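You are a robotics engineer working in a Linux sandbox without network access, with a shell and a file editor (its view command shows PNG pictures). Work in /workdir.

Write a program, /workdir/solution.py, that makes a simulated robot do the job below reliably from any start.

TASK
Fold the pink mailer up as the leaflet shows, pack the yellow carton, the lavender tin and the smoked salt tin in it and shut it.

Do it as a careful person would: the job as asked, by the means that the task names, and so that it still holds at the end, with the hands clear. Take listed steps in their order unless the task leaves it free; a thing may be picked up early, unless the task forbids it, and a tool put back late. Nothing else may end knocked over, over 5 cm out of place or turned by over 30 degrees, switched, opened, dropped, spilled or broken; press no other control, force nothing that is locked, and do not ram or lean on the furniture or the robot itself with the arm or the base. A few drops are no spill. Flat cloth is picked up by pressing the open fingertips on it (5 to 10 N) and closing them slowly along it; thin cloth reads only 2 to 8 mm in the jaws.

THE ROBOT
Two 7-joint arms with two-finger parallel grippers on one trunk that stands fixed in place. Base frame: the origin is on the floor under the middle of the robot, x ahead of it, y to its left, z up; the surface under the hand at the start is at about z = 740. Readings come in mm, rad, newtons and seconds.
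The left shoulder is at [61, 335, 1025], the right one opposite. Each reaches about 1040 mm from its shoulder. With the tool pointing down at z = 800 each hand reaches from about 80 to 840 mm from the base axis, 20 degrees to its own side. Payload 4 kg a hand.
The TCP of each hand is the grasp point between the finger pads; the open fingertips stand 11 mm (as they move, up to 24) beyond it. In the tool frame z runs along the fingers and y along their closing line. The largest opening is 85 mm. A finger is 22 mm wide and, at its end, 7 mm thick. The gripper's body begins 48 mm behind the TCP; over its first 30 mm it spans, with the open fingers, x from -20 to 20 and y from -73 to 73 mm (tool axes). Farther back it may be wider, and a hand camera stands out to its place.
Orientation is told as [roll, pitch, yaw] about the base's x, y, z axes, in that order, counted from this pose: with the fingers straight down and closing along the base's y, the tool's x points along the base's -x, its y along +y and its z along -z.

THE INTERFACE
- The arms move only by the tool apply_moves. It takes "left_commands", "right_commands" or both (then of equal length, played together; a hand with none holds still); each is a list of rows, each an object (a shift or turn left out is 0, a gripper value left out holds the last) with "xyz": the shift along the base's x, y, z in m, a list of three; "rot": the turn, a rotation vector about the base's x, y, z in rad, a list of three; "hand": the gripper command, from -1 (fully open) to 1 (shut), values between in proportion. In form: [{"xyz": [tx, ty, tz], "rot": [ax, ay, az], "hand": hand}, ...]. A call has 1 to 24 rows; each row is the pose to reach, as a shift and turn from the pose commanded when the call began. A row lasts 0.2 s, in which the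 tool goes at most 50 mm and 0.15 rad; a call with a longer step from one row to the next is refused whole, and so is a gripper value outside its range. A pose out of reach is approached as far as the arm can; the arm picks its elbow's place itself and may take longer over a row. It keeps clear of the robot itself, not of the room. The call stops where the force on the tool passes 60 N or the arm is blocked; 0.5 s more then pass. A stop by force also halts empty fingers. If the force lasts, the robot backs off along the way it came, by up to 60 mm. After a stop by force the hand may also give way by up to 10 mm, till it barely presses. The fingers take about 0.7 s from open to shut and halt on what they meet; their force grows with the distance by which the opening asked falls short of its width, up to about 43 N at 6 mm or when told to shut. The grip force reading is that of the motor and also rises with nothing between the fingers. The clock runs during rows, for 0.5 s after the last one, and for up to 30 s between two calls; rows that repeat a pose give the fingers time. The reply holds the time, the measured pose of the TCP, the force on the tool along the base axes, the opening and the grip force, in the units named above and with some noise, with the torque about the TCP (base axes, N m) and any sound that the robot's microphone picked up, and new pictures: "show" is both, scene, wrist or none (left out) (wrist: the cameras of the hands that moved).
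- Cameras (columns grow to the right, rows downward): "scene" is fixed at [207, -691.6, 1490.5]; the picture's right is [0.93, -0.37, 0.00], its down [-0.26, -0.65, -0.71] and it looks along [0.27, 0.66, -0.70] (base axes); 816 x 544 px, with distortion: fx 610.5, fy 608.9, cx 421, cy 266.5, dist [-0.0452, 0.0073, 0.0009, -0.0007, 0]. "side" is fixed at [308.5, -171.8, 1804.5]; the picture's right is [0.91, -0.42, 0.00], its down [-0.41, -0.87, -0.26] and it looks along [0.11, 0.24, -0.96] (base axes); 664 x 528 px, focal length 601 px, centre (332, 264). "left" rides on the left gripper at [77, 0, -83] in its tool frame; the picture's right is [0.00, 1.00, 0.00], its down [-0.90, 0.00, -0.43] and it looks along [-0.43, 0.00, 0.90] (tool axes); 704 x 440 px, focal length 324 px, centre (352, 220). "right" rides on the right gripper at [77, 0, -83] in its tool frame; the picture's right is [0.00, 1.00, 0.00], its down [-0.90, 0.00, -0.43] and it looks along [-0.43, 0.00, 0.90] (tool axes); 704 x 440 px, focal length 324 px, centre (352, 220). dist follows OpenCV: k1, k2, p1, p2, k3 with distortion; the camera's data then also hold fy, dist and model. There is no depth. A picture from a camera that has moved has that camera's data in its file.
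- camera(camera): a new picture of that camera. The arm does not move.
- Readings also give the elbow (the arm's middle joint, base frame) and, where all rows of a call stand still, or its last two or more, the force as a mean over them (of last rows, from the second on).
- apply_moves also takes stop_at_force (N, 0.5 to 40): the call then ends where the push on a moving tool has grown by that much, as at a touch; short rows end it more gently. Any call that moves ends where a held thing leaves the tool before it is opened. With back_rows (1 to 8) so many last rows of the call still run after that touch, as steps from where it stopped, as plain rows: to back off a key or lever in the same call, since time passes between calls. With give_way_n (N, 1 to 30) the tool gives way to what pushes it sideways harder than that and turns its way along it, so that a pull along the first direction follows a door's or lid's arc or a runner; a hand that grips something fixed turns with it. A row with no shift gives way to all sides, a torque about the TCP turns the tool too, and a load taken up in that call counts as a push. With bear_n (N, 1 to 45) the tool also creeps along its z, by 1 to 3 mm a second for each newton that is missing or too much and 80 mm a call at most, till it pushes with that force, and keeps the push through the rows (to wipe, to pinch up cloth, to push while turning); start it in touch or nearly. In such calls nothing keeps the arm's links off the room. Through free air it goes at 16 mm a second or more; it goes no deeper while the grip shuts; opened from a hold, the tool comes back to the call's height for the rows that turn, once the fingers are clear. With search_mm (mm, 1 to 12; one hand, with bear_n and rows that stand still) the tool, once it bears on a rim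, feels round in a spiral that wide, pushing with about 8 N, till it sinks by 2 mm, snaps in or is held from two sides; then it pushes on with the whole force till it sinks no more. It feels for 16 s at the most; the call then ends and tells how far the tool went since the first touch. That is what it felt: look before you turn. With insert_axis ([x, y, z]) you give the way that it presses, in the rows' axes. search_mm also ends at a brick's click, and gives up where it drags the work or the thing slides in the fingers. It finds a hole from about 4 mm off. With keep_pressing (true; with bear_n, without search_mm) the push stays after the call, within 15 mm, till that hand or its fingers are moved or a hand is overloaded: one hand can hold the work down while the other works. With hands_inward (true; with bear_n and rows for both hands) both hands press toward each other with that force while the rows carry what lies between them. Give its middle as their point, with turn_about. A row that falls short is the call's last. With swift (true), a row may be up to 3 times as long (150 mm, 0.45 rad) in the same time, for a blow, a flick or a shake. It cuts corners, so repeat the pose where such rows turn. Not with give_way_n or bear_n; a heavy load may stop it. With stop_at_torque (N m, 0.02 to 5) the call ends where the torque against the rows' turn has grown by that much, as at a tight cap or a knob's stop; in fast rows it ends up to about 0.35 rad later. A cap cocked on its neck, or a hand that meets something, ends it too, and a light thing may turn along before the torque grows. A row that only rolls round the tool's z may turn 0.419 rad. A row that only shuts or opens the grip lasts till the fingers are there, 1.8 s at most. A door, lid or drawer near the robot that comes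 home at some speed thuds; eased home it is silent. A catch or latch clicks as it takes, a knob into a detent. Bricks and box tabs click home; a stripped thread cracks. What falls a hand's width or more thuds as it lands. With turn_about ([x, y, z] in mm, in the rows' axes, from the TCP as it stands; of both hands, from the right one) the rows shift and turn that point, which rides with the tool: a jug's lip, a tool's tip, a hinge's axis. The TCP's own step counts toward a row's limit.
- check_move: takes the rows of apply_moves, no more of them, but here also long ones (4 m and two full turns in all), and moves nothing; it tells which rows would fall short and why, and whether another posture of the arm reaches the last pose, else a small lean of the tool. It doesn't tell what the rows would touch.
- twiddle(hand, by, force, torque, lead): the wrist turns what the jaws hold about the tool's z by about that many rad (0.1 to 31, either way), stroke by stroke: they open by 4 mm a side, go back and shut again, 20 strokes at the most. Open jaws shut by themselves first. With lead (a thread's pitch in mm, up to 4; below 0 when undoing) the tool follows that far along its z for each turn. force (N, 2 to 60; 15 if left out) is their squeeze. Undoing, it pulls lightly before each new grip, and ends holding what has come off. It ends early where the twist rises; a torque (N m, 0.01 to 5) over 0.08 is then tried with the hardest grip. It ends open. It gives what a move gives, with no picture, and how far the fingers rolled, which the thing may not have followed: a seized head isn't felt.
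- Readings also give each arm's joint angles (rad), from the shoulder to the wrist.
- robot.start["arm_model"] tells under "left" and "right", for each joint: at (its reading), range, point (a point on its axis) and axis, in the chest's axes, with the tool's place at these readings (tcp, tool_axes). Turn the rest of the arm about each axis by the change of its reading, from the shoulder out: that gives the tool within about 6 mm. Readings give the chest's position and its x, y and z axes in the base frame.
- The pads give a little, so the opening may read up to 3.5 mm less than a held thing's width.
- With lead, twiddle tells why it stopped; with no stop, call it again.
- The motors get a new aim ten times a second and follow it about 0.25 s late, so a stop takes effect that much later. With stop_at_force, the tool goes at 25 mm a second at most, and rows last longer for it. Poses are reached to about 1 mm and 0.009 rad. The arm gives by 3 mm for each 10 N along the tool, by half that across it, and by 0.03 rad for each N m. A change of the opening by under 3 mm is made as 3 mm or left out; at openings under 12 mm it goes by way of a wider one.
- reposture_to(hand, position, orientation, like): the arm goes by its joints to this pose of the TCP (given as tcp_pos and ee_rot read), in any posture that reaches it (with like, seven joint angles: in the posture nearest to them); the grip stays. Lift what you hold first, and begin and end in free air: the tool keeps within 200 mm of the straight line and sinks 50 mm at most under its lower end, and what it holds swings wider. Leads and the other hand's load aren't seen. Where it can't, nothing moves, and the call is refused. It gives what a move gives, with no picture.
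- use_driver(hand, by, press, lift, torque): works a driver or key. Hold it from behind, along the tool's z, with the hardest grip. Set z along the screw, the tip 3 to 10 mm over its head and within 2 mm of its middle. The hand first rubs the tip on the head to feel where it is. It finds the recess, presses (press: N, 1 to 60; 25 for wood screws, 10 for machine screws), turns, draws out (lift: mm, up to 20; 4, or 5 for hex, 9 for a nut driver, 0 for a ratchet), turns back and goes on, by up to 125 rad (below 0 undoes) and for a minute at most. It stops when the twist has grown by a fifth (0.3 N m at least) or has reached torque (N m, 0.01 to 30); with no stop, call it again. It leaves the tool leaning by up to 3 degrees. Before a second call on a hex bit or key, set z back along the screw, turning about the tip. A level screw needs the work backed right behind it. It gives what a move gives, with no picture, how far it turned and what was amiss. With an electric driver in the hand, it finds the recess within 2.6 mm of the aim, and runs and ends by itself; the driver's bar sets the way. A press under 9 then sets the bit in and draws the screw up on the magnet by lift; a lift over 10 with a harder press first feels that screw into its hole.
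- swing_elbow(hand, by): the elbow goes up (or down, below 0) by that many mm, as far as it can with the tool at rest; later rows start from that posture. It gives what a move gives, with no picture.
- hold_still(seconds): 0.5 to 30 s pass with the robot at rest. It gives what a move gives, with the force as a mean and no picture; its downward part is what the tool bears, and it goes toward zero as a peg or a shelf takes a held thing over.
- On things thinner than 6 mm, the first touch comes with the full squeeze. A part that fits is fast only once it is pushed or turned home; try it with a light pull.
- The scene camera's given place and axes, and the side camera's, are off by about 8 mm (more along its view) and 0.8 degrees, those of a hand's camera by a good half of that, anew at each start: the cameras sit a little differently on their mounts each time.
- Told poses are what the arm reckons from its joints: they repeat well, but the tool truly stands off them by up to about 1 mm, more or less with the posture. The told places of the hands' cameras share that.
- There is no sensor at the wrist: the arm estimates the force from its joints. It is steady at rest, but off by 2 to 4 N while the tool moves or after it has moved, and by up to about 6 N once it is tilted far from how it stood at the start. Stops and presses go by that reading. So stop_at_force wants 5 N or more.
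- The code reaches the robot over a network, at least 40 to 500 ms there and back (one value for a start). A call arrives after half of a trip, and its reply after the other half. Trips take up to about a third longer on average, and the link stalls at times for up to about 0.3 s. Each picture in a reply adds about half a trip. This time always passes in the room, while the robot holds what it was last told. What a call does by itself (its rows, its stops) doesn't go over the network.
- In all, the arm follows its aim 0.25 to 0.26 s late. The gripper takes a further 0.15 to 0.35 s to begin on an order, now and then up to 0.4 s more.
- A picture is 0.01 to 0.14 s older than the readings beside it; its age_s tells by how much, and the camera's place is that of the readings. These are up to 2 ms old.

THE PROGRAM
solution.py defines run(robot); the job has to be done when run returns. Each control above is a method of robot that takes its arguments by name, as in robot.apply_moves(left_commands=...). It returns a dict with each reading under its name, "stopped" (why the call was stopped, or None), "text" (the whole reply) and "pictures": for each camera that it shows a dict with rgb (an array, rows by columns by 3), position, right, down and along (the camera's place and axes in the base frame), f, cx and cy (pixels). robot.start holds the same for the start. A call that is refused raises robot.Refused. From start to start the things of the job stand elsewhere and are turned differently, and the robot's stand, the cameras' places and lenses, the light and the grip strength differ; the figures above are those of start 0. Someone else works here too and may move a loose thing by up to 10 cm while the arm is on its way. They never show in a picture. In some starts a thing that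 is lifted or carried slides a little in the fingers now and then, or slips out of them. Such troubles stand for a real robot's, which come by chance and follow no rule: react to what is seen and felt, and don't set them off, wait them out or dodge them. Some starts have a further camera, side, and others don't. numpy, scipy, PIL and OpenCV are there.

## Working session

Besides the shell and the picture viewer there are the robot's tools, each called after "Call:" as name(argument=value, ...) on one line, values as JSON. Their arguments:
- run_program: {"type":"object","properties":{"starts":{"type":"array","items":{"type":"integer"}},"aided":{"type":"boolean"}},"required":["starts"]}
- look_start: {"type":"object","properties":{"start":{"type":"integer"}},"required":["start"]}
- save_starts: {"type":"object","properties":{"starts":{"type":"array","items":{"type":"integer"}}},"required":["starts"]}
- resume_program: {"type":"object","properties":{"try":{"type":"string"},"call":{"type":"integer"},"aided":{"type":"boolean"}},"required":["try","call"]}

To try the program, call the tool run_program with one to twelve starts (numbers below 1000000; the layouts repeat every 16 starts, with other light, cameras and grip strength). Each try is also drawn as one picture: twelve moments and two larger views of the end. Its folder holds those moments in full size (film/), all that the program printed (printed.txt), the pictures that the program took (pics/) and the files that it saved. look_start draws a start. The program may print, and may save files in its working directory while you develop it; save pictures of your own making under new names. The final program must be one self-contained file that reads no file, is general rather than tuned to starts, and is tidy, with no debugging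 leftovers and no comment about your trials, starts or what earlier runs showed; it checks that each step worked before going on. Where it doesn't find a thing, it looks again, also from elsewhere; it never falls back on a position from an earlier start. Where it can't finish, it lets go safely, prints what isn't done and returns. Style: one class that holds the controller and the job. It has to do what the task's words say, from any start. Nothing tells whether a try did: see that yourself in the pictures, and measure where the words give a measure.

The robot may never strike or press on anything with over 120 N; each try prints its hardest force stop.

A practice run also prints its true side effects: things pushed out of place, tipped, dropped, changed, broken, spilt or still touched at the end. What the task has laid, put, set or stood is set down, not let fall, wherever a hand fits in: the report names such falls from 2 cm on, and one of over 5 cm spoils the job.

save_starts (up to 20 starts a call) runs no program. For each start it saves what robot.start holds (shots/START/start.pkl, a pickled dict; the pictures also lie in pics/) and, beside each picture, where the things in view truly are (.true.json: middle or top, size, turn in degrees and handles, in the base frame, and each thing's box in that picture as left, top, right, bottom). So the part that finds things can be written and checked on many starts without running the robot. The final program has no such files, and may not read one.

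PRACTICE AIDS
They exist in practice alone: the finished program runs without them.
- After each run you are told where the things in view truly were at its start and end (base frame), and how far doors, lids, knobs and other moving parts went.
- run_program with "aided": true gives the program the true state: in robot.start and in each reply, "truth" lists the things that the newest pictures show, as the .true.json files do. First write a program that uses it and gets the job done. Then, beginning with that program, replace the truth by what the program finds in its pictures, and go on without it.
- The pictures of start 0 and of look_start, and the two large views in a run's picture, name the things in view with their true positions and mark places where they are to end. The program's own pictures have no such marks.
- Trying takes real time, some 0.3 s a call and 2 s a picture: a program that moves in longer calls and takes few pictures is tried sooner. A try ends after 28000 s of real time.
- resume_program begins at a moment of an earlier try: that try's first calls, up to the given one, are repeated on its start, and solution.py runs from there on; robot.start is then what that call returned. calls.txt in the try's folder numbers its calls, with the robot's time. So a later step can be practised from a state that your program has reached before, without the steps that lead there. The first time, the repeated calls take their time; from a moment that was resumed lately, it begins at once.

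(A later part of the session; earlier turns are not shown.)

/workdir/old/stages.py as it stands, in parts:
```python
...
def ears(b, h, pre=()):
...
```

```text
truly, at the start (base frame, mm): pink mailer middle [339.0, 149.0, 741.0], turned -75.0 degrees; yellow carton middle [306.0, -183.0, 755.0], turned -163.0 degrees; pink mailer inside top [343.0, 150.0, 743.0], turned -75.0 degrees; lavender tin middle [354.0, -336.0, 756.0], turned -163.0 degrees; smoked salt tin middle [330.0, -260.0, 756.0], turned -163.0 degrees; napkin middle [576.0, -484.0, 757.0], its own corners [[554.0, -485.0, 740.0], [508.0, -557.0, 741.0], [603.0, -486.0, 741.0], [611.0, -360.0, 743.0]], 23% lying open; orange prep tray middle [330.0, -258.0, 745.0], turned -163.0 degrees; pink mailer right back ear middle [448.0, 66.0, 741.0], turned to 0.0 degrees (shut 90.0, open 0.0); pink mailer right lid wing middle [527.0, 97.0, 741.0], turned to 0.0 degrees (shut 90.0, open 0.0); pink mailer back wall middle [421.0, 171.0, 741.0], turned to -0.0 degrees (shut 90.0, open 0.0); pink mailer right outer wall middle [370.0, 34.0, 741.0], turned to -0.0 degrees (shut 90.0, open 0.0); pink mailer right wall top middle [379.0, 2.0, 741.0], turned to 0.0 degrees (shut 90.0, open 0.0); pink mailer lid middle [501.0, 193.0, 741.0], turned to -0.0 degrees (shut 90.0, open 0.0); pink mailer right inner wall middle [388.0, -30.0, 741.0], turned to 0.0 degrees (shut 90.0, open 0.0); pink mailer right front ear middle [287.0, 23.0, 741.0], turned to -0.0 degrees (shut 90.0, open 0.0); pink mailer tuck flap middle [577.0, 214.0, 741.0], turned to -0.0 degrees (shut 90.0, open 0.0)
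truly, at the end (base frame, mm): pink mailer middle [426.0, 230.0, 741.0], turned -91.0 degrees; yellow carton middle [400.0, 231.0, 754.0], turned -91.0 degrees; pink mailer inside top [430.0, 230.0, 743.0], turned -91.0 degrees; lavender tin middle [445.0, 275.0, 755.0], turned -82.0 degrees; smoked salt tin middle [447.0, 210.0, 755.0], turned -94.0 degrees; pink mailer right wall top middle [425.0, 145.0, 802.0], turned to 90.7 degrees (shut 90.0, open 0.0); pink mailer left wall top middle [427.0, 316.0, 802.0], turned to 92.8 degrees (shut 90.0, open 0.0); pink mailer right outer wall middle [425.0, 142.0, 772.0], turned to 89.5 degrees (shut 90.0, open 0.0); pink mailer left outer wall middle [427.0, 319.0, 772.0], turned to 89.6 degrees (shut 90.0, open 0.0); pink mailer right lid wing middle [426.0, 153.0, 778.0], turned to 89.0 degrees (shut 90.0, open 0.0); pink mailer left lid wing middle [428.0, 308.0, 778.0], turned to 89.0 degrees (shut 90.0, open 0.0); pink mailer left front ear middle [396.0, 316.0, 771.0], turned to 89.5 degrees (shut 90.0, open 0.0); pink mailer right front ear middle [394.0, 145.0, 771.0], turned to 89.5 degrees (shut 90.0, open 0.0); pink mailer right inner wall middle [425.0, 149.0, 772.0], turned to 88.7 degrees (shut 90.0, open 0.0); pink mailer left inner wall middle [427.0, 312.0, 772.0], turned to 86.5 degrees (shut 90.0, open 0.0); pink mailer right back ear middle [455.0, 145.0, 770.0], turned to 89.5 degrees (shut 90.0, open 0.0)
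truly, parts that move: pink mailer right back ear turns from 90 (shut) to 0 (open) degrees: 0 at the start, -78.8 to 170 on the way, 89.5 at the end; pink mailer right lid wing turns from 90 (shut) to 0 (open) degrees: 0 at the start, 0 to 162.2 on the way, 89 at the end; pink mailer back wall turns from 90 (shut) to 0 (open) degrees: -0 at the start, -0.1 to 163.9 on the way, 91.2 at the end; pink mailer right outer wall turns from 90 (shut) to 0 (open) degrees: -0 at the start, -0 to 90.5 on the way, 89.5 at the end; pink mailer right wall top turns from 90 (shut) to 0 (open) degrees: 0 at the start, -0.6 to 99.1 on the way, 90.7 at the end; pink mailer lid turns from 90 (shut) to 0 (open) degrees: -0 at the start, -2.5 to 91.3 on the way, 91.3 at the end; pink mailer right inner wall turns from 90 (shut) to 0 (open) degrees: 0 at the start, 0 to 109.2 on the way, 88.7 at the end; pink mailer right front ear turns from 90 (shut) to 0 (open) degrees: -0 at the start, -68.1 to 156.2 on the way, 89.5 at the end
The mailer is folded, packed and shut.

start 249: the program ran to its end; ended at 518 s after 265 calls; force stops 0; side effects: none; picture: runs/095_start249/film.png
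truly, at the start (base frame, mm): pink mailer middle [312.0, 215.0, 741.0], turned -99.0 degrees; yellow carton middle [390.0, -310.0, 755.0], turned 2.0 degrees; pink mailer inside top [316.0, 214.0, 743.0], turned -99.0 degrees; lavender tin middle [384.0, -150.0, 756.0], turned 2.0 degrees; smoked salt tin middle [387.0, -230.0, 756.0], turned 2.0 degrees; pink mailer lid middle [477.0, 190.0, 741.0], turned to -0.0 degrees (shut 90.0, open 0.0); pink mailer tuck flap middle [556.0, 177.0, 741.0], turned to -0.0 degrees (shut 90.0, open 0.0); pink mailer right lid wing middle [463.0, 91.0, 741.0], turned to 0.0 degrees (shut 90.0, open 0.0); pink mailer left lid wing middle [493.0, 288.0, 741.0], turned to 0.0 degrees (shut 90.0, open 0.0); pink mailer back wall middle [396.0, 202.0, 741.0], turned to -0.0 degrees (shut 90.0, open 0.0); mailer leaflet middle [749.0, 141.0, 873.0], turned -94.0 degrees; pink mailer right back ear middle [378.0, 95.0, 741.0], turned to 0.0 degrees (shut 90.0, open 0.0); pink mailer left back ear middle [411.0, 310.0, 741.0], turned to 0.0 degrees (shut 90.0, open 0.0); orange prep tray middle [387.0, -232.0, 745.0], turned 2.0 degrees; pink mailer right outer wall middle [294.0, 97.0, 741.0], turned to -0.0 degrees (shut 90.0, open 0.0); pink mailer left outer wall middle [330.0, 333.0, 741.0], turned to -0.0 degrees (shut 90.0, open 0.0)
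truly, at the end (base frame, mm): pink mailer middle [424.0, 234.0, 741.0], turned -90.0 degrees; yellow carton middle [401.0, 235.0, 754.0], turned 90.0 degrees; pink mailer inside top [428.0, 234.0, 743.0], turned -90.0 degrees; lavender tin middle [446.0, 280.0, 755.0], turned 7.0 degrees; smoked salt tin middle [447.0, 216.0, 755.0], turned 43.0 degrees; pink mailer left wall top middle [424.0, 319.0, 802.0], turned to 92.9 degrees (shut 90.0, open 0.0); pink mailer right wall top middle [425.0, 149.0, 803.0], turned to 90.1 degrees (shut 90.0, open 0.0); pink mailer left outer wall middle [424.0, 322.0, 772.0], turned to 89.6 degrees (shut 90.0, open 0.0); pink mailer left lid wing middle [425.0, 311.0, 778.0], turned to 89.0 degrees (shut 90.0, open 0.0); pink mailer right outer wall middle [425.0, 145.0, 772.0], turned to 89.5 degrees (shut 90.0, open 0.0); pink mailer right lid wing middle [426.0, 156.0, 778.0], turned to 89.0 degrees (shut 90.0, open 0.0); pink mailer left front ear middle [393.0, 319.0, 771.0], turned to 89.5 degrees (shut 90.0, open 0.0); pink mailer left inner wall middle [424.0, 315.0, 772.0], turned to 86.4 degrees (shut 90.0, open 0.0); pink mailer right front ear middle [394.0, 148.0, 771.0], turned to 89.5 degrees (shut 90.0, open 0.0); pink mailer right inner wall middle [425.0, 152.0, 773.0], turned to 89.3 degrees (shut 90.0, open 0.0); pink mailer left back ear middle [453.0, 319.0, 770.0], turned to 89.5 degrees (shut 90.0, open 0.0)
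truly, parts that move: pink mailer lid turns from 90 (shut) to 0 (open) degrees: -0 at the start, -3.2 to 91.3 on the way, 91.3 at the end; pink mailer tuck flap turns from 90 (shut) to 0 (open) degrees: -0 at the start, -0 to 123.5 on the way, 88.3 at the end; pink mailer right lid wing turns from 90 (shut) to 0 (open) degrees: 0 at the start, -0.2 to 163.3 on the way, 89 at the end; pink mailer left lid wing turns from 90 (shut) to 0 (open) degrees: 0 at the start, 0 to 164.4 on the way, 89 at the end; pink mailer back wall turns from 90 (shut) to 0 (open) degrees: -0 at the start, -0.1 to 163.9 on the way, 91.2 at the end; pink mailer right back ear turns from 90 (shut) to 0 (open) degrees: 0 at the start, -78.8 to 169.1 on the way, 89.5 at the end; pink mailer left back ear turns from 90 (shut) to 0 (open) degrees: 0 at the start, -78.8 to 159.3 on the way, 89.5 at the end; pink mailer right outer wall turns from 90 (shut) to 0 (open) degrees: -0 at the start, -0 to 90.5 on the way, 89.5 at the end
The mailer is folded, packed and shut.

start 250: the program ran to its end; ended at 538 s after 272 calls; force stops 0; side effects: none; picture: runs/095_start250/film.png
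truly, at the start (base frame, mm): pink mailer middle [455.0, 150.0, 741.0], turned -110.0 degrees; yellow carton middle [416.0, -212.0, 755.0], turned -107.0 degrees; pink mailer inside top [459.0, 149.0, 743.0], turned -110.0 degrees; lavender tin middle [569.0, -259.0, 756.0], turned -107.0 degrees; smoked salt tin middle [493.0, -235.0, 756.0], turned -107.0 degrees; pink mailer left outer wall middle [496.0, 262.0, 741.0], turned to -0.0 degrees (shut 90.0, open 0.0); pink mailer left back ear middle [570.0, 223.0, 741.0], turned to 0.0 degrees (shut 90.0, open 0.0); pink mailer left wall top middle [508.0, 294.0, 741.0], turned to 0.0 degrees (shut 90.0, open 0.0); pink mailer back wall middle [534.0, 121.0, 741.0], turned to -0.0 degrees (shut 90.0, open 0.0); pink mailer left front ear middle [415.0, 281.0, 741.0], turned to -0.0 degrees (shut 90.0, open 0.0); pink mailer left inner wall middle [519.0, 325.0, 741.0], turned to 0.0 degrees (shut 90.0, open 0.0); pink mailer front wall middle [376.0, 179.0, 741.0], turned to 0.0 degrees (shut 90.0, open 0.0); pink mailer left lid wing middle [647.0, 185.0, 741.0], turned to 0.0 degrees (shut 90.0, open 0.0); orange prep tray middle [491.0, -235.0, 745.0], turned -107.0 degrees; pink mailer lid middle [612.0, 92.0, 741.0], turned to -0.0 degrees (shut 90.0, open 0.0); pink mailer right back ear middle [495.0, 19.0, 741.0], turned to 0.0 degrees (shut 90.0, open 0.0)
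truly, at the end (base frame, mm): pink mailer middle [425.0, 230.0, 741.0], turned -90.0 degrees; yellow carton middle [400.0, 229.0, 754.0], turned -91.0 degrees; pink mailer inside top [429.0, 230.0, 743.0], turned -90.0 degrees; lavender tin middle [446.0, 274.0, 755.0], turned -106.0 degrees; smoked salt tin middle [447.0, 209.0, 755.0], turned -107.0 degrees; pink mailer left wall top middle [425.0, 315.0, 802.0], turned to 92.8 degrees (shut 90.0, open 0.0); pink mailer right wall top middle [424.0, 144.0, 803.0], turned to 90.0 degrees (shut 90.0, open 0.0); pink mailer left outer wall middle [425.0, 318.0, 772.0], turned to 89.6 degrees (shut 90.0, open 0.0); pink mailer right outer wall middle [424.0, 141.0, 772.0], turned to 89.5 degrees (shut 90.0, open 0.0); pink mailer left lid wing middle [426.0, 307.0, 778.0], turned to 89.0 degrees (shut 90.0, open 0.0); pink mailer right lid wing middle [425.0, 152.0, 778.0], turned to 89.0 degrees (shut 90.0, open 0.0); pink mailer left front ear middle [395.0, 315.0, 771.0], turned to 89.5 degrees (shut 90.0, open 0.0); pink mailer right front ear middle [394.0, 145.0, 771.0], turned to 89.5 degrees (shut 90.0, open 0.0); pink mailer right inner wall middle [424.0, 148.0, 773.0], turned to 89.4 degrees (shut 90.0, open 0.0); pink mailer left inner wall middle [425.0, 311.0, 772.0], turned to 86.6 degrees (shut 90.0, open 0.0); pink mailer right back ear middle [454.0, 144.0, 770.0], turned to 89.5 degrees (shut 90.0, open 0.0)
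truly, parts that move: pink mailer left outer wall turns from 90 (shut) to 0 (open) degrees: -0 at the start, -0.1 to 90.4 on the way, 89.6 at the end; pink mailer left back ear turns from 90 (shut) to 0 (open) degrees: 0 at the start, -78.8 to 156.6 on the way, 89.5 at the end; pink mailer left wall top turns from 90 (shut) to 0 (open) degrees: 0 at the start, -0.7 to 99 on the way, 92.8 at the end; pink mailer back wall turns from 90 (shut) to 0 (open) degrees: -0 at the start, -0 to 163.7 on the way, 91.2 at the end; pink mailer left front ear turns from 90 (shut) to 0 (open) degrees: -0 at the start, -68.8 to 159.3 on the way, 89.5 at the end; pink mailer left inner wall turns from 90 (shut) to 0 (open) degrees: 0 at the start, 0 to 109.5 on the way, 86.6 at the end; pink mailer front wall turns from 90 (shut) to 0 (open) degrees: 0 at the start, 0 to 159.8 on the way, 89.2 at the end; pink mailer left lid wing turns from 90 (shut) to 0 (open) degrees: 0 at the start, 0 to 164.1 on the way, 89 at the end
The mailer is folded, packed and shut.

start 251: the program ran to its end; ended at 576 s after 270 calls; force stops 0; side effects: none; picture: runs/095_start251/film.png
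truly, at the start (base frame, mm): pink mailer middle [399.0, 277.0, 741.0], turned -89.0 degrees; yellow carton middle [667.0, -112.0, 755.0], turned 92.0 degrees; pink mailer inside top [403.0, 277.0, 743.0], turned -89.0 degrees; lavender tin middle [507.0, -118.0, 756.0], turned 92.0 degrees; smoked salt tin middle [587.0, -115.0, 756.0], turned 92.0 degrees; pink mailer left back ear middle [481.0, 386.0, 741.0], turned to 0.0 degrees (shut 90.0, open 0.0); pink mailer back wall middle [484.0, 277.0, 741.0], turned to -0.0 degrees (shut 90.0, open 0.0); pink mailer left lid wing middle [566.0, 377.0, 741.0], turned to 0.0 degrees (shut 90.0, open 0.0); pink mailer lid middle [566.0, 278.0, 741.0], turned to -0.0 degrees (shut 90.0, open 0.0); pink mailer left outer wall middle [398.0, 396.0, 741.0], turned to -0.0 degrees (shut 90.0, open 0.0); pink mailer left wall top middle [398.0, 429.0, 741.0], turned to 0.0 degrees (shut 90.0, open 0.0); pink mailer tuck flap middle [646.0, 279.0, 741.0], turned to -0.0 degrees (shut 90.0, open 0.0); pink mailer left inner wall middle [397.0, 463.0, 741.0], turned to 0.0 degrees (shut 90.0, open 0.0); pink mailer right back ear middle [483.0, 169.0, 741.0], turned to 0.0 degrees (shut 90.0, open 0.0); pink mailer right lid wing middle [568.0, 179.0, 741.0], turned to 0.0 degrees (shut 90.0, open 0.0); pink mailer left front ear middle [315.0, 385.0, 741.0], turned to -0.0 degrees (shut 90.0, open 0.0)
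truly, at the end (base frame, mm): pink mailer middle [426.0, 232.0, 741.0], turned -90.0 degrees; yellow carton middle [402.0, 233.0, 754.0], turned 89.0 degrees; pink mailer inside top [430.0, 232.0, 743.0], turned -90.0 degrees; lavender tin middle [447.0, 278.0, 755.0], turned 98.0 degrees; smoked salt tin middle [448.0, 214.0, 755.0], turned 92.0 degrees; pink mailer right wall top middle [426.0, 147.0, 803.0], turned to 90.4 degrees (shut 90.0, open 0.0); pink mailer left wall top middle [426.0, 317.0, 802.0], turned to 93.1 degrees (shut 90.0, open 0.0); pink mailer right outer wall middle [426.0, 143.0, 772.0], turned to 89.5 degrees (shut 90.0, open 0.0); pink mailer right lid wing middle [427.0, 155.0, 778.0], turned to 89.0 degrees (shut 90.0, open 0.0); pink mailer left outer wall middle [426.0, 321.0, 772.0], turned to 89.6 degrees (shut 90.0, open 0.0); pink mailer left lid wing middle [427.0, 309.0, 778.0], turned to 89.0 degrees (shut 90.0, open 0.0); pink mailer right front ear middle [396.0, 147.0, 771.0], turned to 89.5 degrees (shut 90.0, open 0.0); pink mailer right inner wall middle [426.0, 151.0, 772.0], turned to 89.0 degrees (shut 90.0, open 0.0); pink mailer left front ear middle [395.0, 317.0, 771.0], turned to 89.5 degrees (shut 90.0, open 0.0); pink mailer left inner wall middle [426.0, 313.0, 772.0], turned to 86.2 degrees (shut 90.0, open 0.0); pink mailer right back ear middle [456.0, 147.0, 770.0], turned to 89.5 degrees (shut 90.0, open 0.0)
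truly, parts that move: pink mailer left back ear turns from 90 (shut) to 0 (open) degrees: 0 at the start, -78.8 to 158.5 on the way, 89.5 at the end; pink mailer back wall turns from 90 (shut) to 0 (open) degrees: -0 at the start, -0.1 to 163.7 on the way, 91.2 at the end; pink mailer left lid wing turns from 90 (shut) to 0 (open) degrees: 0 at the start, 0 to 163.8 on the way, 89 at the end; pink mailer lid turns from 90 (shut) to 0 (open) degrees: -0 at the start, -2.5 to 91.3 on the way, 91.3 at the end; pink mailer left outer wall turns from 90 (shut) to 0 (open) degrees: -0 at the start, -0 to 90.4 on the way, 89.6 at the end; pink mailer left wall top turns from 90 (shut) to 0 (open) degrees: 0 at the start, -0.7 to 99.2 on the way, 93.1 at the end; pink mailer tuck flap turns from 90 (shut) to 0 (open) degrees: -0 at the start, -0 to 124.3 on the way, 88.3 at the end; pink mailer left inner wall turns from 90 (shut) to 0 (open) degrees: 0 at the start, 0 to 109.3 on the way, 86.2 at the end
The mailer is folded, packed and shut.
```

View /workdir/runs/095_start247/film.png

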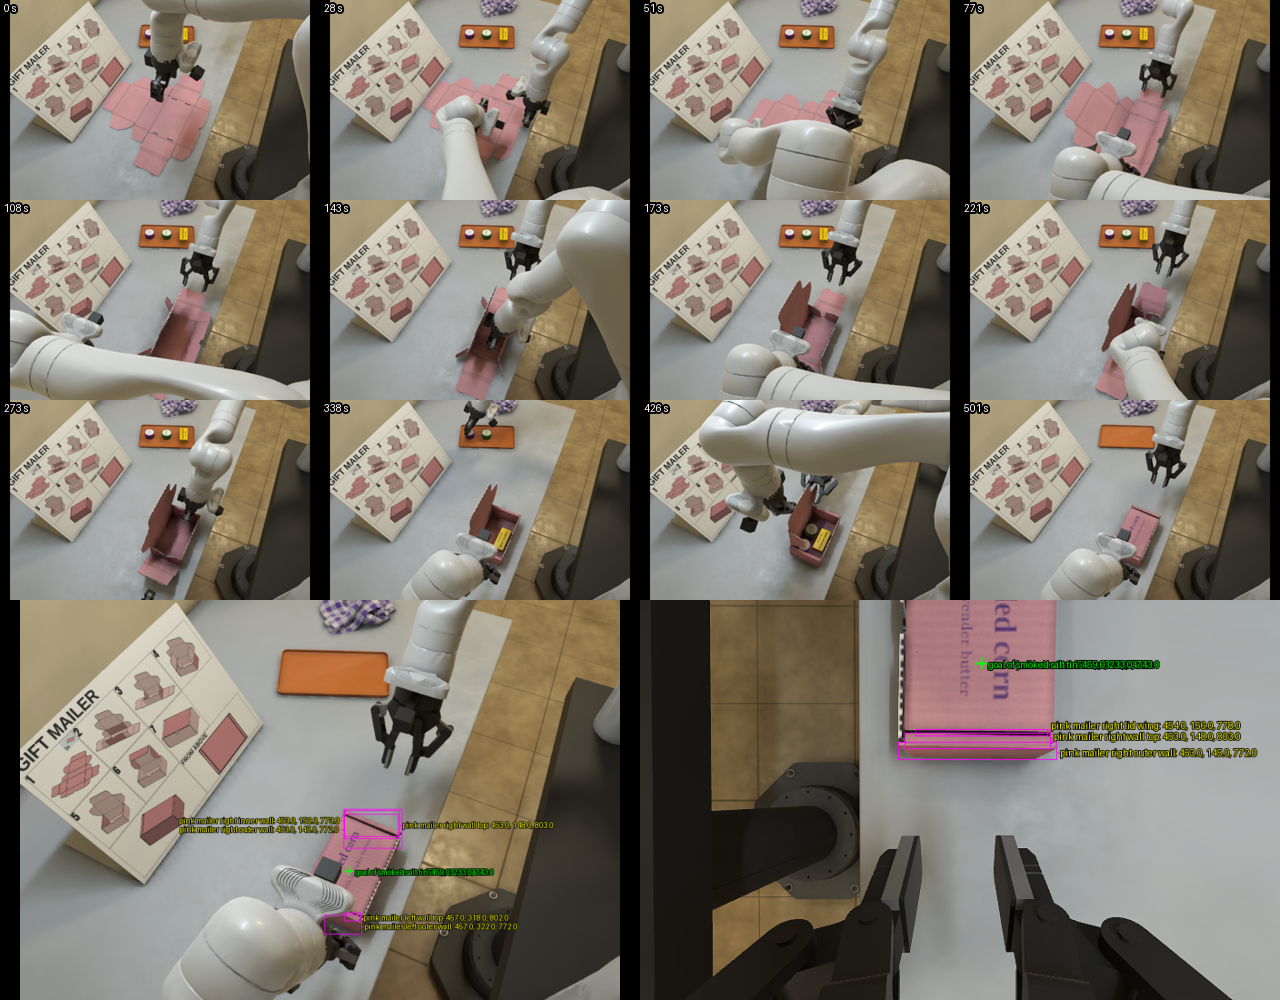

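Call:
run_program(starts=[231,252,253,254,255,256,257,258,259,260,261,263])

```text
start 231: the program ran to its end; ended at 542 s after 269 calls; force stops 0; side effects: none; picture: runs/096_start231/film.png
truly, at the start (base frame, mm): pink mailer middle [497.0, 164.0, 741.0], turned -91.0 degrees; yellow carton middle [622.0, -260.0, 755.0], turned -68.0 degrees; pink mailer inside top [501.0, 163.0, 743.0], turned -91.0 degrees; lavender tin middle [771.0, -200.0, 756.0], turned -68.0 degrees; smoked salt tin middle [697.0, -230.0, 756.0], turned -68.0 degrees; pink mailer back wall middle [582.0, 162.0, 741.0], turned to -0.0 degrees (shut 90.0, open 0.0); pink mailer front wall middle [413.0, 165.0, 741.0], turned to 0.0 degrees (shut 90.0, open 0.0); pink mailer left outer wall middle [500.0, 282.0, 741.0], turned to -0.0 degrees (shut 90.0, open 0.0); pink mailer left back ear middle [583.0, 270.0, 741.0], turned to 0.0 degrees (shut 90.0, open 0.0); pink mailer right outer wall middle [495.0, 45.0, 741.0], turned to -0.0 degrees (shut 90.0, open 0.0); pink mailer right back ear middle [578.0, 53.0, 741.0], turned to 0.0 degrees (shut 90.0, open 0.0); pink mailer left front ear middle [416.0, 274.0, 741.0], turned to -0.0 degrees (shut 90.0, open 0.0); pink mailer left wall top middle [500.0, 316.0, 741.0], turned to 0.0 degrees (shut 90.0, open 0.0); pink mailer lid middle [665.0, 160.0, 741.0], turned to -0.0 degrees (shut 90.0, open 0.0); pink mailer right front ear middle [412.0, 57.0, 741.0], turned to -0.0 degrees (shut 90.0, open 0.0); pink mailer right wall top middle [494.0, 11.0, 741.0], turned to 0.0 degrees (shut 90.0, open 0.0)
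truly, at the end (base frame, mm): pink mailer middle [454.0, 228.0, 741.0], turned -90.0 degrees; yellow carton middle [429.0, 228.0, 754.0], turned 90.0 degrees; pink mailer inside top [458.0, 228.0, 743.0], turned -90.0 degrees; lavender tin middle [474.0, 273.0, 755.0], turned -65.0 degrees; smoked salt tin middle [476.0, 209.0, 755.0], turned -69.0 degrees; pink mailer right wall top middle [454.0, 142.0, 803.0], turned to 90.3 degrees (shut 90.0, open 0.0); pink mailer left wall top middle [454.0, 313.0, 802.0], turned to 92.8 degrees (shut 90.0, open 0.0); pink mailer right outer wall middle [454.0, 139.0, 772.0], turned to 89.5 degrees (shut 90.0, open 0.0); pink mailer right lid wing middle [455.0, 150.0, 778.0], turned to 89.0 degrees (shut 90.0, open 0.0); pink mailer left outer wall middle [454.0, 316.0, 772.0], turned to 89.6 degrees (shut 90.0, open 0.0); pink mailer left lid wing middle [455.0, 305.0, 778.0], turned to 89.4 degrees (shut 90.0, open 0.0); pink mailer right front ear middle [424.0, 142.0, 771.0], turned to 89.5 degrees (shut 90.0, open 0.0); pink mailer right inner wall middle [454.0, 146.0, 772.0], turned to 89.0 degrees (shut 90.0, open 0.0); pink mailer left front ear middle [423.0, 313.0, 771.0], turned to 89.5 degrees (shut 90.0, open 0.0); pink mailer left inner wall middle [454.0, 309.0, 772.0], turned to 86.5 degrees (shut 90.0, open 0.0); pink mailer right back ear middle [484.0, 143.0, 770.0], turned to 89.5 degrees (shut 90.0, open 0.0)
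truly, parts that move: pink mailer back wall turns from 90 (shut) to 0 (open) degrees: -0 at the start, -0 to 163.7 on the way, 91.2 at the end; pink mailer front wall turns from 90 (shut) to 0 (open) degrees: 0 at the start, 0 to 159.1 on the way, 89.2 at the end; pink mailer left outer wall turns from 90 (shut) to 0 (open) degrees: -0 at the start, -0 to 90.4 on the way, 89.6 at the end; pink mailer left back ear turns from 90 (shut) to 0 (open) degrees: 0 at the start, -78.8 to 156.9 on the way, 89.5 at the end; pink mailer right outer wall turns from 90 (shut) to 0 (open) degrees: -0 at the start, -0 to 90.5 on the way, 89.5 at the end; pink mailer right back ear turns from 90 (shut) to 0 (open) degrees: 0 at the start, -78.8 to 167.3 on the way, 89.5 at the end; pink mailer left front ear turns from 90 (shut) to 0 (open) degrees: -0 at the start, -66.2 to 160.4 on the way, 89.5 at the end; pink mailer left wall top turns from 90 (shut) to 0 (open) degrees: 0 at the start, -0.6 to 99 on the way, 92.8 at the end
The mailer is folded, packed and shut.

start 252: the program ran to its end; ended at 525 s after 266 calls; force stops 0; side effects: none; picture: runs/096_start252/film.png
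truly, at the start (base frame, mm): pink mailer middle [383.0, 133.0, 741.0], turned -62.0 degrees; yellow carton middle [497.0, -393.0, 755.0], turned 28.0 degrees; pink mailer inside top [386.0, 135.0, 743.0], turned -62.0 degrees; lavender tin middle [421.0, -253.0, 756.0], turned 28.0 degrees; smoked salt tin middle [459.0, -323.0, 756.0], turned 28.0 degrees; pink mailer right lid wing middle [578.0, 125.0, 741.0], turned to 0.0 degrees (shut 90.0, open 0.0); pink mailer right back ear middle [508.0, 77.0, 741.0], turned to 0.0 degrees (shut 90.0, open 0.0); pink mailer lid middle [530.0, 212.0, 741.0], turned to -0.0 degrees (shut 90.0, open 0.0); pink mailer back wall middle [457.0, 173.0, 741.0], turned to -0.0 degrees (shut 90.0, open 0.0); pink mailer right outer wall middle [439.0, 28.0, 741.0], turned to -0.0 degrees (shut 90.0, open 0.0); pink mailer tuck flap middle [600.0, 250.0, 741.0], turned to -0.0 degrees (shut 90.0, open 0.0); pink mailer right wall top middle [455.0, -2.0, 741.0], turned to 0.0 degrees (shut 90.0, open 0.0); pink mailer right inner wall middle [471.0, -31.0, 741.0], turned to 0.0 degrees (shut 90.0, open 0.0); pink mailer left lid wing middle [483.0, 300.0, 741.0], turned to 0.0 degrees (shut 90.0, open 0.0); pink mailer left back ear middle [404.0, 268.0, 741.0], turned to 0.0 degrees (shut 90.0, open 0.0); pink mailer right front ear middle [361.0, -2.0, 741.0], turned to -0.0 degrees (shut 90.0, open 0.0)
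truly, at the end (base frame, mm): pink mailer middle [423.0, 232.0, 741.0], turned -90.0 degrees; yellow carton middle [400.0, 233.0, 754.0], turned 89.0 degrees; pink mailer inside top [427.0, 232.0, 743.0], turned -90.0 degrees; lavender tin middle [447.0, 279.0, 755.0], turned 44.0 degrees; smoked salt tin middle [446.0, 215.0, 755.0], turned 27.0 degrees; pink mailer right wall top middle [423.0, 147.0, 803.0], turned to 89.9 degrees (shut 90.0, open 0.0); pink mailer left wall top middle [424.0, 317.0, 802.0], turned to 92.8 degrees (shut 90.0, open 0.0); pink mailer right outer wall middle [423.0, 144.0, 772.0], turned to 89.5 degrees (shut 90.0, open 0.0); pink mailer right lid wing middle [424.0, 155.0, 778.0], turned to 89.0 degrees (shut 90.0, open 0.0); pink mailer left outer wall middle [424.0, 321.0, 772.0], turned to 89.6 degrees (shut 90.0, open 0.0); pink mailer left lid wing middle [425.0, 309.0, 778.0], turned to 89.0 degrees (shut 90.0, open 0.0); pink mailer right front ear middle [392.0, 147.0, 771.0], turned to 89.5 degrees (shut 90.0, open 0.0); pink mailer right inner wall middle [423.0, 151.0, 773.0], turned to 89.4 degrees (shut 90.0, open 0.0); pink mailer left front ear middle [393.0, 317.0, 771.0], turned to 89.5 degrees (shut 90.0, open 0.0); pink mailer left inner wall middle [424.0, 313.0, 772.0], turned to 86.5 degrees (shut 90.0, open 0.0); pink mailer right back ear middle [452.0, 147.0, 770.0], turned to 89.5 degrees (shut 90.0, open 0.0)
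truly, parts that move: pink mailer right lid wing turns from 90 (shut) to 0 (open) degrees: 0 at the start, -0.4 to 165.3 on the way, 89 at the end; pink mailer right back ear turns from 90 (shut) to 0 (open) degrees: 0 at the start, -78.8 to 170.5 on the way, 89.5 at the end; pink mailer lid turns from 90 (shut) to 0 (open) degrees: -0 at the start, -2.5 to 91.4 on the way, 91.3 at the end; pink mailer back wall turns from 90 (shut) to 0 (open) degrees: -0 at the start, -0.1 to 163.6 on the way, 91.2 at the end; pink mailer right outer wall turns from 90 (shut) to 0 (open) degrees: -0 at the start, -0 to 90.5 on the way, 89.5 at the end; pink mailer tuck flap turns from 90 (shut) to 0 (open) degrees: -0 at the start, -0 to 124.7 on the way, 88.2 at the end; pink mailer right wall top turns from 90 (shut) to 0 (open) degrees: 0 at the start, -0.6 to 98.7 on the way, 89.9 at the end; pink mailer right inner wall turns from 90 (shut) to 0 (open) degrees: 0 at the start, 0 to 109.5 on the way, 89.4 at the end
The mailer is folded, packed and shut.

start 253: the program ran to its end; ended at 526 s after 266 calls; force stops 0; side effects: none; picture: runs/096_start253/film.png
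truly, at the start (base frame, mm): pink mailer middle [426.0, 306.0, 741.0], turned -57.0 degrees; yellow carton middle [515.0, -32.0, 755.0], turned -97.0 degrees; pink mailer inside top [429.0, 308.0, 743.0], turned -57.0 degrees; lavender tin middle [674.0, -53.0, 756.0], turned -97.0 degrees; smoked salt tin middle [595.0, -42.0, 756.0], turned -97.0 degrees; pink mailer lid middle [566.0, 397.0, 741.0], turned to -0.0 degrees (shut 90.0, open 0.0); pink mailer left lid wing middle [513.0, 480.0, 741.0], turned to 0.0 degrees (shut 90.0, open 0.0); orange prep tray middle [593.0, -42.0, 745.0], turned -97.0 degrees; pink mailer back wall middle [497.0, 352.0, 741.0], turned to -0.0 degrees (shut 90.0, open 0.0); pink mailer left back ear middle [436.0, 442.0, 741.0], turned to 0.0 degrees (shut 90.0, open 0.0); pink mailer tuck flap middle [633.0, 440.0, 741.0], turned to -0.0 degrees (shut 90.0, open 0.0); pink mailer right lid wing middle [621.0, 313.0, 741.0], turned to 0.0 degrees (shut 90.0, open 0.0); pink mailer right back ear middle [555.0, 260.0, 741.0], turned to 0.0 degrees (shut 90.0, open 0.0); pink mailer left outer wall middle [361.0, 406.0, 741.0], turned to -0.0 degrees (shut 90.0, open 0.0); pink mailer left wall top middle [343.0, 434.0, 741.0], turned to 0.0 degrees (shut 90.0, open 0.0); pink mailer left inner wall middle [325.0, 462.0, 741.0], turned to 0.0 degrees (shut 90.0, open 0.0)
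truly, at the end (base frame, mm): pink mailer middle [425.0, 229.0, 741.0], turned -90.0 degrees; yellow carton middle [401.0, 227.0, 754.0], turned -90.0 degrees; pink mailer inside top [429.0, 229.0, 743.0], turned -90.0 degrees; lavender tin middle [448.0, 273.0, 755.0], turned -100.0 degrees; smoked salt tin middle [447.0, 208.0, 755.0], turned -99.0 degrees; pink mailer right wall top middle [425.0, 143.0, 803.0], turned to 90.0 degrees (shut 90.0, open 0.0); pink mailer left wall top middle [425.0, 314.0, 802.0], turned to 93.3 degrees (shut 90.0, open 0.0); pink mailer right outer wall middle [425.0, 140.0, 772.0], turned to 89.5 degrees (shut 90.0, open 0.0); pink mailer right lid wing middle [426.0, 151.0, 778.0], turned to 89.0 degrees (shut 90.0, open 0.0); pink mailer left outer wall middle [425.0, 317.0, 772.0], turned to 89.6 degrees (shut 90.0, open 0.0); pink mailer left lid wing middle [426.0, 306.0, 778.0], turned to 89.0 degrees (shut 90.0, open 0.0); pink mailer right front ear middle [394.0, 143.0, 771.0], turned to 89.5 degrees (shut 90.0, open 0.0); pink mailer right inner wall middle [425.0, 147.0, 773.0], turned to 89.3 degrees (shut 90.0, open 0.0); pink mailer left front ear middle [394.0, 314.0, 771.0], turned to 89.5 degrees (shut 90.0, open 0.0); pink mailer left inner wall middle [425.0, 310.0, 772.0], turned to 86.0 degrees (shut 90.0, open 0.0); pink mailer right back ear middle [455.0, 143.0, 770.0], turned to 89.5 degrees (shut 90.0, open 0.0)
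truly, parts that move: pink mailer lid turns from 90 (shut) to 0 (open) degrees: -0 at the start, -3.1 to 91.3 on the way, 91.3 at the end; pink mailer left lid wing turns from 90 (shut) to 0 (open) degrees: 0 at the start, 0 to 165.2 on the way, 89 at the end; pink mailer back wall turns from 90 (shut) to 0 (open) degrees: -0 at the start, -0.1 to 163.7 on the way, 91.2 at the end; pink mailer left back ear turns from 90 (shut) to 0 (open) degrees: 0 at the start, -78.8 to 155.4 on the way, 90 at the end; pink mailer tuck flap turns from 90 (shut) to 0 (open) degrees: -0 at the start, -0 to 124.6 on the way, 88.3 at the end; pink mailer right lid wing turns from 90 (shut) to 0 (open) degrees: 0 at the start, 0 to 163.7 on the way, 89 at the end; pink mailer right back ear turns from 90 (shut) to 0 (open) degrees: 0 at the start, -78.8 to 166.5 on the way, 89.5 at the end; pink mailer left outer wall turns from 90 (shut) to 0 (open) degrees: -0 at the start, -0 to 90.4 on the way, 89.6 at the end
The mailer is folded, packed and shut.

start 254: the program ran to its end; ended at 587 s after 267 calls; force stops 0; side effects: none; picture: runs/096_start254/film.png
truly, at the start (base frame, mm): pink mailer middle [465.0, 305.0, 741.0], turned -155.0 degrees; yellow carton middle [426.0, -188.0, 755.0], turned -18.0 degrees; pink mailer inside top [466.0, 302.0, 743.0], turned -155.0 degrees; lavender tin middle [476.0, -36.0, 756.0], turned -18.0 degrees; smoked salt tin middle [451.0, -112.0, 756.0], turned -18.0 degrees; orange prep tray middle [450.0, -114.0, 745.0], turned -18.0 degrees; pink mailer front wall middle [429.0, 381.0, 741.0], turned to 0.0 degrees (shut 90.0, open 0.0); pink mailer right front ear middle [331.0, 334.0, 741.0], turned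 to -0.0 degrees (shut 90.0, open 0.0); pink mailer right outer wall middle [357.0, 254.0, 741.0], turned to -0.0 degrees (shut 90.0, open 0.0); pink mailer back wall middle [501.0, 229.0, 741.0], turned to -0.0 degrees (shut 90.0, open 0.0); pink mailer left front ear middle [527.0, 427.0, 741.0], turned to -0.0 degrees (shut 90.0, open 0.0); pink mailer right wall top middle [326.0, 240.0, 741.0], turned to -0.0 degrees (shut 90.0, open 0.0); pink mailer left outer wall middle [572.0, 356.0, 741.0], turned to -0.0 degrees (shut 90.0, open 0.0); pink mailer right back ear middle [402.0, 184.0, 741.0], turned to 0.0 degrees (shut 90.0, open 0.0); pink mailer right inner wall middle [296.0, 226.0, 741.0], turned to -0.0 degrees (shut 90.0, open 0.0); pink mailer left wall top middle [603.0, 371.0, 741.0], turned to 0.0 degrees (shut 90.0, open 0.0)
truly, at the end (base frame, mm): pink mailer middle [426.0, 231.0, 741.0], turned -91.0 degrees; yellow carton middle [403.0, 233.0, 754.0], turned 89.0 degrees; pink mailer inside top [430.0, 231.0, 743.0], turned -91.0 degrees; lavender tin middle [451.0, 277.0, 755.0], turned -22.0 degrees; smoked salt tin middle [449.0, 213.0, 755.0], turned -19.0 degrees; pink mailer right wall top middle [424.0, 146.0, 803.0], turned to 90.2 degrees (shut 90.0, open 0.0); pink mailer left wall top middle [427.0, 316.0, 802.0], turned to 93.0 degrees (shut 90.0, open 0.0); pink mailer right outer wall middle [424.0, 143.0, 772.0], turned to 89.5 degrees (shut 90.0, open 0.0); pink mailer right lid wing middle [425.0, 154.0, 778.0], turned to 89.0 degrees (shut 90.0, open 0.0); pink mailer left outer wall middle [427.0, 320.0, 772.0], turned to 89.6 degrees (shut 90.0, open 0.0); pink mailer right front ear middle [393.0, 147.0, 771.0],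 turned to 89.5 degrees (shut 90.0, open 0.0); pink mailer right inner wall middle [424.0, 150.0, 773.0], turned to 89.1 degrees (shut 90.0, open 0.0); pink mailer left lid wing middle [428.0, 309.0, 778.0], turned to 89.0 degrees (shut 90.0, open 0.0); pink mailer left front ear middle [397.0, 317.0, 771.0], turned to 89.5 degrees (shut 90.0, open 0.0); pink mailer left inner wall middle [427.0, 313.0, 772.0], turned to 86.3 degrees (shut 90.0, open 0.0); pink mailer right back ear middle [454.0, 146.0, 770.0], turned to 89.5 degrees (shut 90.0, open 0.0)
truly, parts that move: pink mailer front wall turns from 90 (shut) to 0 (open) degrees: 0 at the start, 0 to 158.3 on the way, 89.2 at the end; pink mailer right front ear turns from 90 (shut) to 0 (open) degrees: -0 at the start, -63.6 to 159.3 on the way, 89.5 at the end; pink mailer right outer wall turns from 90 (shut) to 0 (open) degrees: -0 at the start, -0 to 90.5 on the way, 89.5 at the end; pink mailer back wall turns from 90 (shut) to 0 (open) degrees: -0 at the start, -0.1 to 163.7 on the way, 91.2 at the end; pink mailer left front ear turns from 90 (shut) to 0 (open) degrees: -0 at the start, -63.6 to 155.9 on the way, 89.5 at the end; pink mailer right wall top turns from 90 (shut) to 0 (open) degrees: -0 at the start, -0.6 to 98.7 on the way, 90.2 at the end; pink mailer left outer wall turns from 90 (shut) to 0 (open) degrees: -0 at the start, -0.1 to 90.4 on the way, 89.6 at the end; pink mailer right back ear turns from 90 (shut) to 0 (open) degrees: 0 at the start, -78.8 to 172 on the way, 89.5 at the end
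The mailer is folded, packed and shut.

start 255: the program ran to its end; ended at 537 s after 266 calls; force stops 0; side effects: none; picture: runs/096_start255/film.png
truly, at the start (base frame, mm): pink mailer middle [440.0, 183.0, 741.0], turned -78.0 degrees; yellow carton middle [488.0, -304.0, 755.0], turned 7.0 degrees; pink mailer inside top [444.0, 184.0, 743.0], turned -78.0 degrees; lavender tin middle [468.0, -146.0, 756.0], turned 7.0 degrees; smoked salt tin middle [478.0, -225.0, 756.0], turned 7.0 degrees; pink mailer back wall middle [523.0, 201.0, 741.0], turned to -0.0 degrees (shut 90.0, open 0.0); pink mailer right back ear middle [544.0, 94.0, 741.0], turned to 0.0 degrees (shut 90.0, open 0.0); pink mailer lid middle [604.0, 218.0, 741.0], turned to -0.0 degrees (shut 90.0, open 0.0); pink mailer right outer wall middle [465.0, 67.0, 741.0], turned to -0.0 degrees (shut 90.0, open 0.0); pink mailer right lid wing middle [625.0, 121.0, 741.0], turned to 0.0 degrees (shut 90.0, open 0.0); pink mailer left back ear middle [499.0, 307.0, 741.0], turned to 0.0 degrees (shut 90.0, open 0.0); pink mailer right wall top middle [472.0, 34.0, 741.0], turned to 0.0 degrees (shut 90.0, open 0.0); pink mailer front wall middle [358.0, 166.0, 741.0], turned to 0.0 degrees (shut 90.0, open 0.0); orange prep tray middle [478.0, -227.0, 745.0], turned 7.0 degrees; pink mailer left lid wing middle [583.0, 315.0, 741.0], turned to 0.0 degrees (shut 90.0, open 0.0); pink mailer left outer wall middle [415.0, 300.0, 741.0], turned to -0.0 degrees (shut 90.0, open 0.0)
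truly, at the end (base frame, mm): pink mailer middle [424.0, 229.0, 741.0], turned -90.0 degrees; yellow carton middle [399.0, 229.0, 754.0], turned 89.0 degrees; pink mailer inside top [428.0, 229.0, 743.0], turned -90.0 degrees; lavender tin middle [446.0, 275.0, 755.0], turned 15.0 degrees; smoked salt tin middle [447.0, 209.0, 755.0], turned 7.0 degrees; pink mailer right wall top middle [424.0, 144.0, 802.0], turned to 90.5 degrees (shut 90.0, open 0.0); pink mailer left wall top middle [424.0, 315.0, 802.0], turned to 92.9 degrees (shut 90.0, open 0.0); pink mailer right outer wall middle [424.0, 141.0, 772.0], turned to 89.5 degrees (shut 90.0, open 0.0); pink mailer left outer wall middle [424.0, 318.0, 772.0], turned to 89.6 degrees (shut 90.0, open 0.0); pink mailer right lid wing middle [425.0, 152.0, 778.0], turned to 89.0 degrees (shut 90.0, open 0.0); pink mailer left lid wing middle [425.0, 307.0, 778.0], turned to 89.0 degrees (shut 90.0, open 0.0); pink mailer left front ear middle [394.0, 315.0, 771.0], turned to 89.5 degrees (shut 90.0, open 0.0); pink mailer right front ear middle [393.0, 144.0, 771.0], turned to 89.5 degrees (shut 90.0, open 0.0); pink mailer right inner wall middle [424.0, 148.0, 772.0], turned to 88.8 degrees (shut 90.0, open 0.0); pink mailer left inner wall middle [424.0, 311.0, 772.0], turned to 86.4 degrees (shut 90.0, open 0.0); pink mailer right back ear middle [453.0, 144.0, 770.0], turned to 89.5 degrees (shut 90.0, open 0.0)
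truly, parts that move: pink mailer back wall turns from 90 (shut) to 0 (open) degrees: -0 at the start, -0 to 163.6 on the way, 91.2 at the end; pink mailer right back ear turns from 90 (shut) to 0 (open) degrees: 0 at the start, -78.8 to 167.2 on the way, 89.5 at the end; pink mailer lid turns from 90 (shut) to 0 (open) degrees: -0 at the start, -2.4 to 91.3 on the way, 91.3 at the end; pink mailer right outer wall turns from 90 (shut) to 0 (open) degrees: -0 at the start, -0 to 90.5 on the way, 89.5 at the end; pink mailer right lid wing turns from 90 (shut) to 0 (open) degrees: 0 at the start, -0.5 to 164 on the way, 89 at the end; pink mailer left back ear turns from 90 (shut) to 0 (open) degrees: 0 at the start, -78.8 to 157.4 on the way, 89.9 at the end; pink mailer right wall top turns from 90 (shut) to 0 (open) degrees: 0 at the start, -0.7 to 98.6 on the way, 90.5 at the end; pink mailer front wall turns from 90 (shut) to 0 (open) degrees: 0 at the start, 0 to 160.4 on the way, 89.2 at the end
The mailer is folded, packed and shut.

start 256: the program ran to its end; ended at 548 s after 270 calls; force stops 0; side effects: none; picture: runs/096_start256/film.png
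truly, at the start (base frame, mm): pink mailer middle [374.0, 140.0, 741.0], turned -60.0 degrees; yellow carton middle [477.0, -216.0, 755.0], turned 172.0 degrees; pink mailer inside top [377.0, 142.0, 743.0], turned -60.0 degrees; lavender tin middle [456.0, -375.0, 756.0], turned 172.0 degrees; smoked salt tin middle [467.0, -296.0, 756.0], turned 172.0 degrees; pink mailer right back ear middle [500.0, 86.0, 741.0], turned to 0.0 degrees (shut 90.0, open 0.0); pink mailer right lid wing middle [569.0, 136.0, 741.0], turned to 0.0 degrees (shut 90.0, open 0.0); pink mailer right outer wall middle [432.0, 36.0, 741.0], turned to -0.0 degrees (shut 90.0, open 0.0); pink mailer right wall top middle [449.0, 7.0, 741.0], turned to 0.0 degrees (shut 90.0, open 0.0); pink mailer back wall middle [447.0, 181.0, 741.0], turned to -0.0 degrees (shut 90.0, open 0.0); pink mailer right inner wall middle [465.0, -22.0, 741.0], turned to 0.0 degrees (shut 90.0, open 0.0); pink mailer lid middle [519.0, 222.0, 741.0], turned to -0.0 degrees (shut 90.0, open 0.0); orange prep tray middle [467.0, -294.0, 745.0], turned 172.0 degrees; pink mailer tuck flap middle [588.0, 261.0, 741.0], turned to -0.0 degrees (shut 90.0, open 0.0); pink mailer right front ear middle [355.0, 4.0, 741.0], turned to -0.0 degrees (shut 90.0, open 0.0); mailer leaflet middle [807.0, 179.0, 873.0], turned -78.0 degrees
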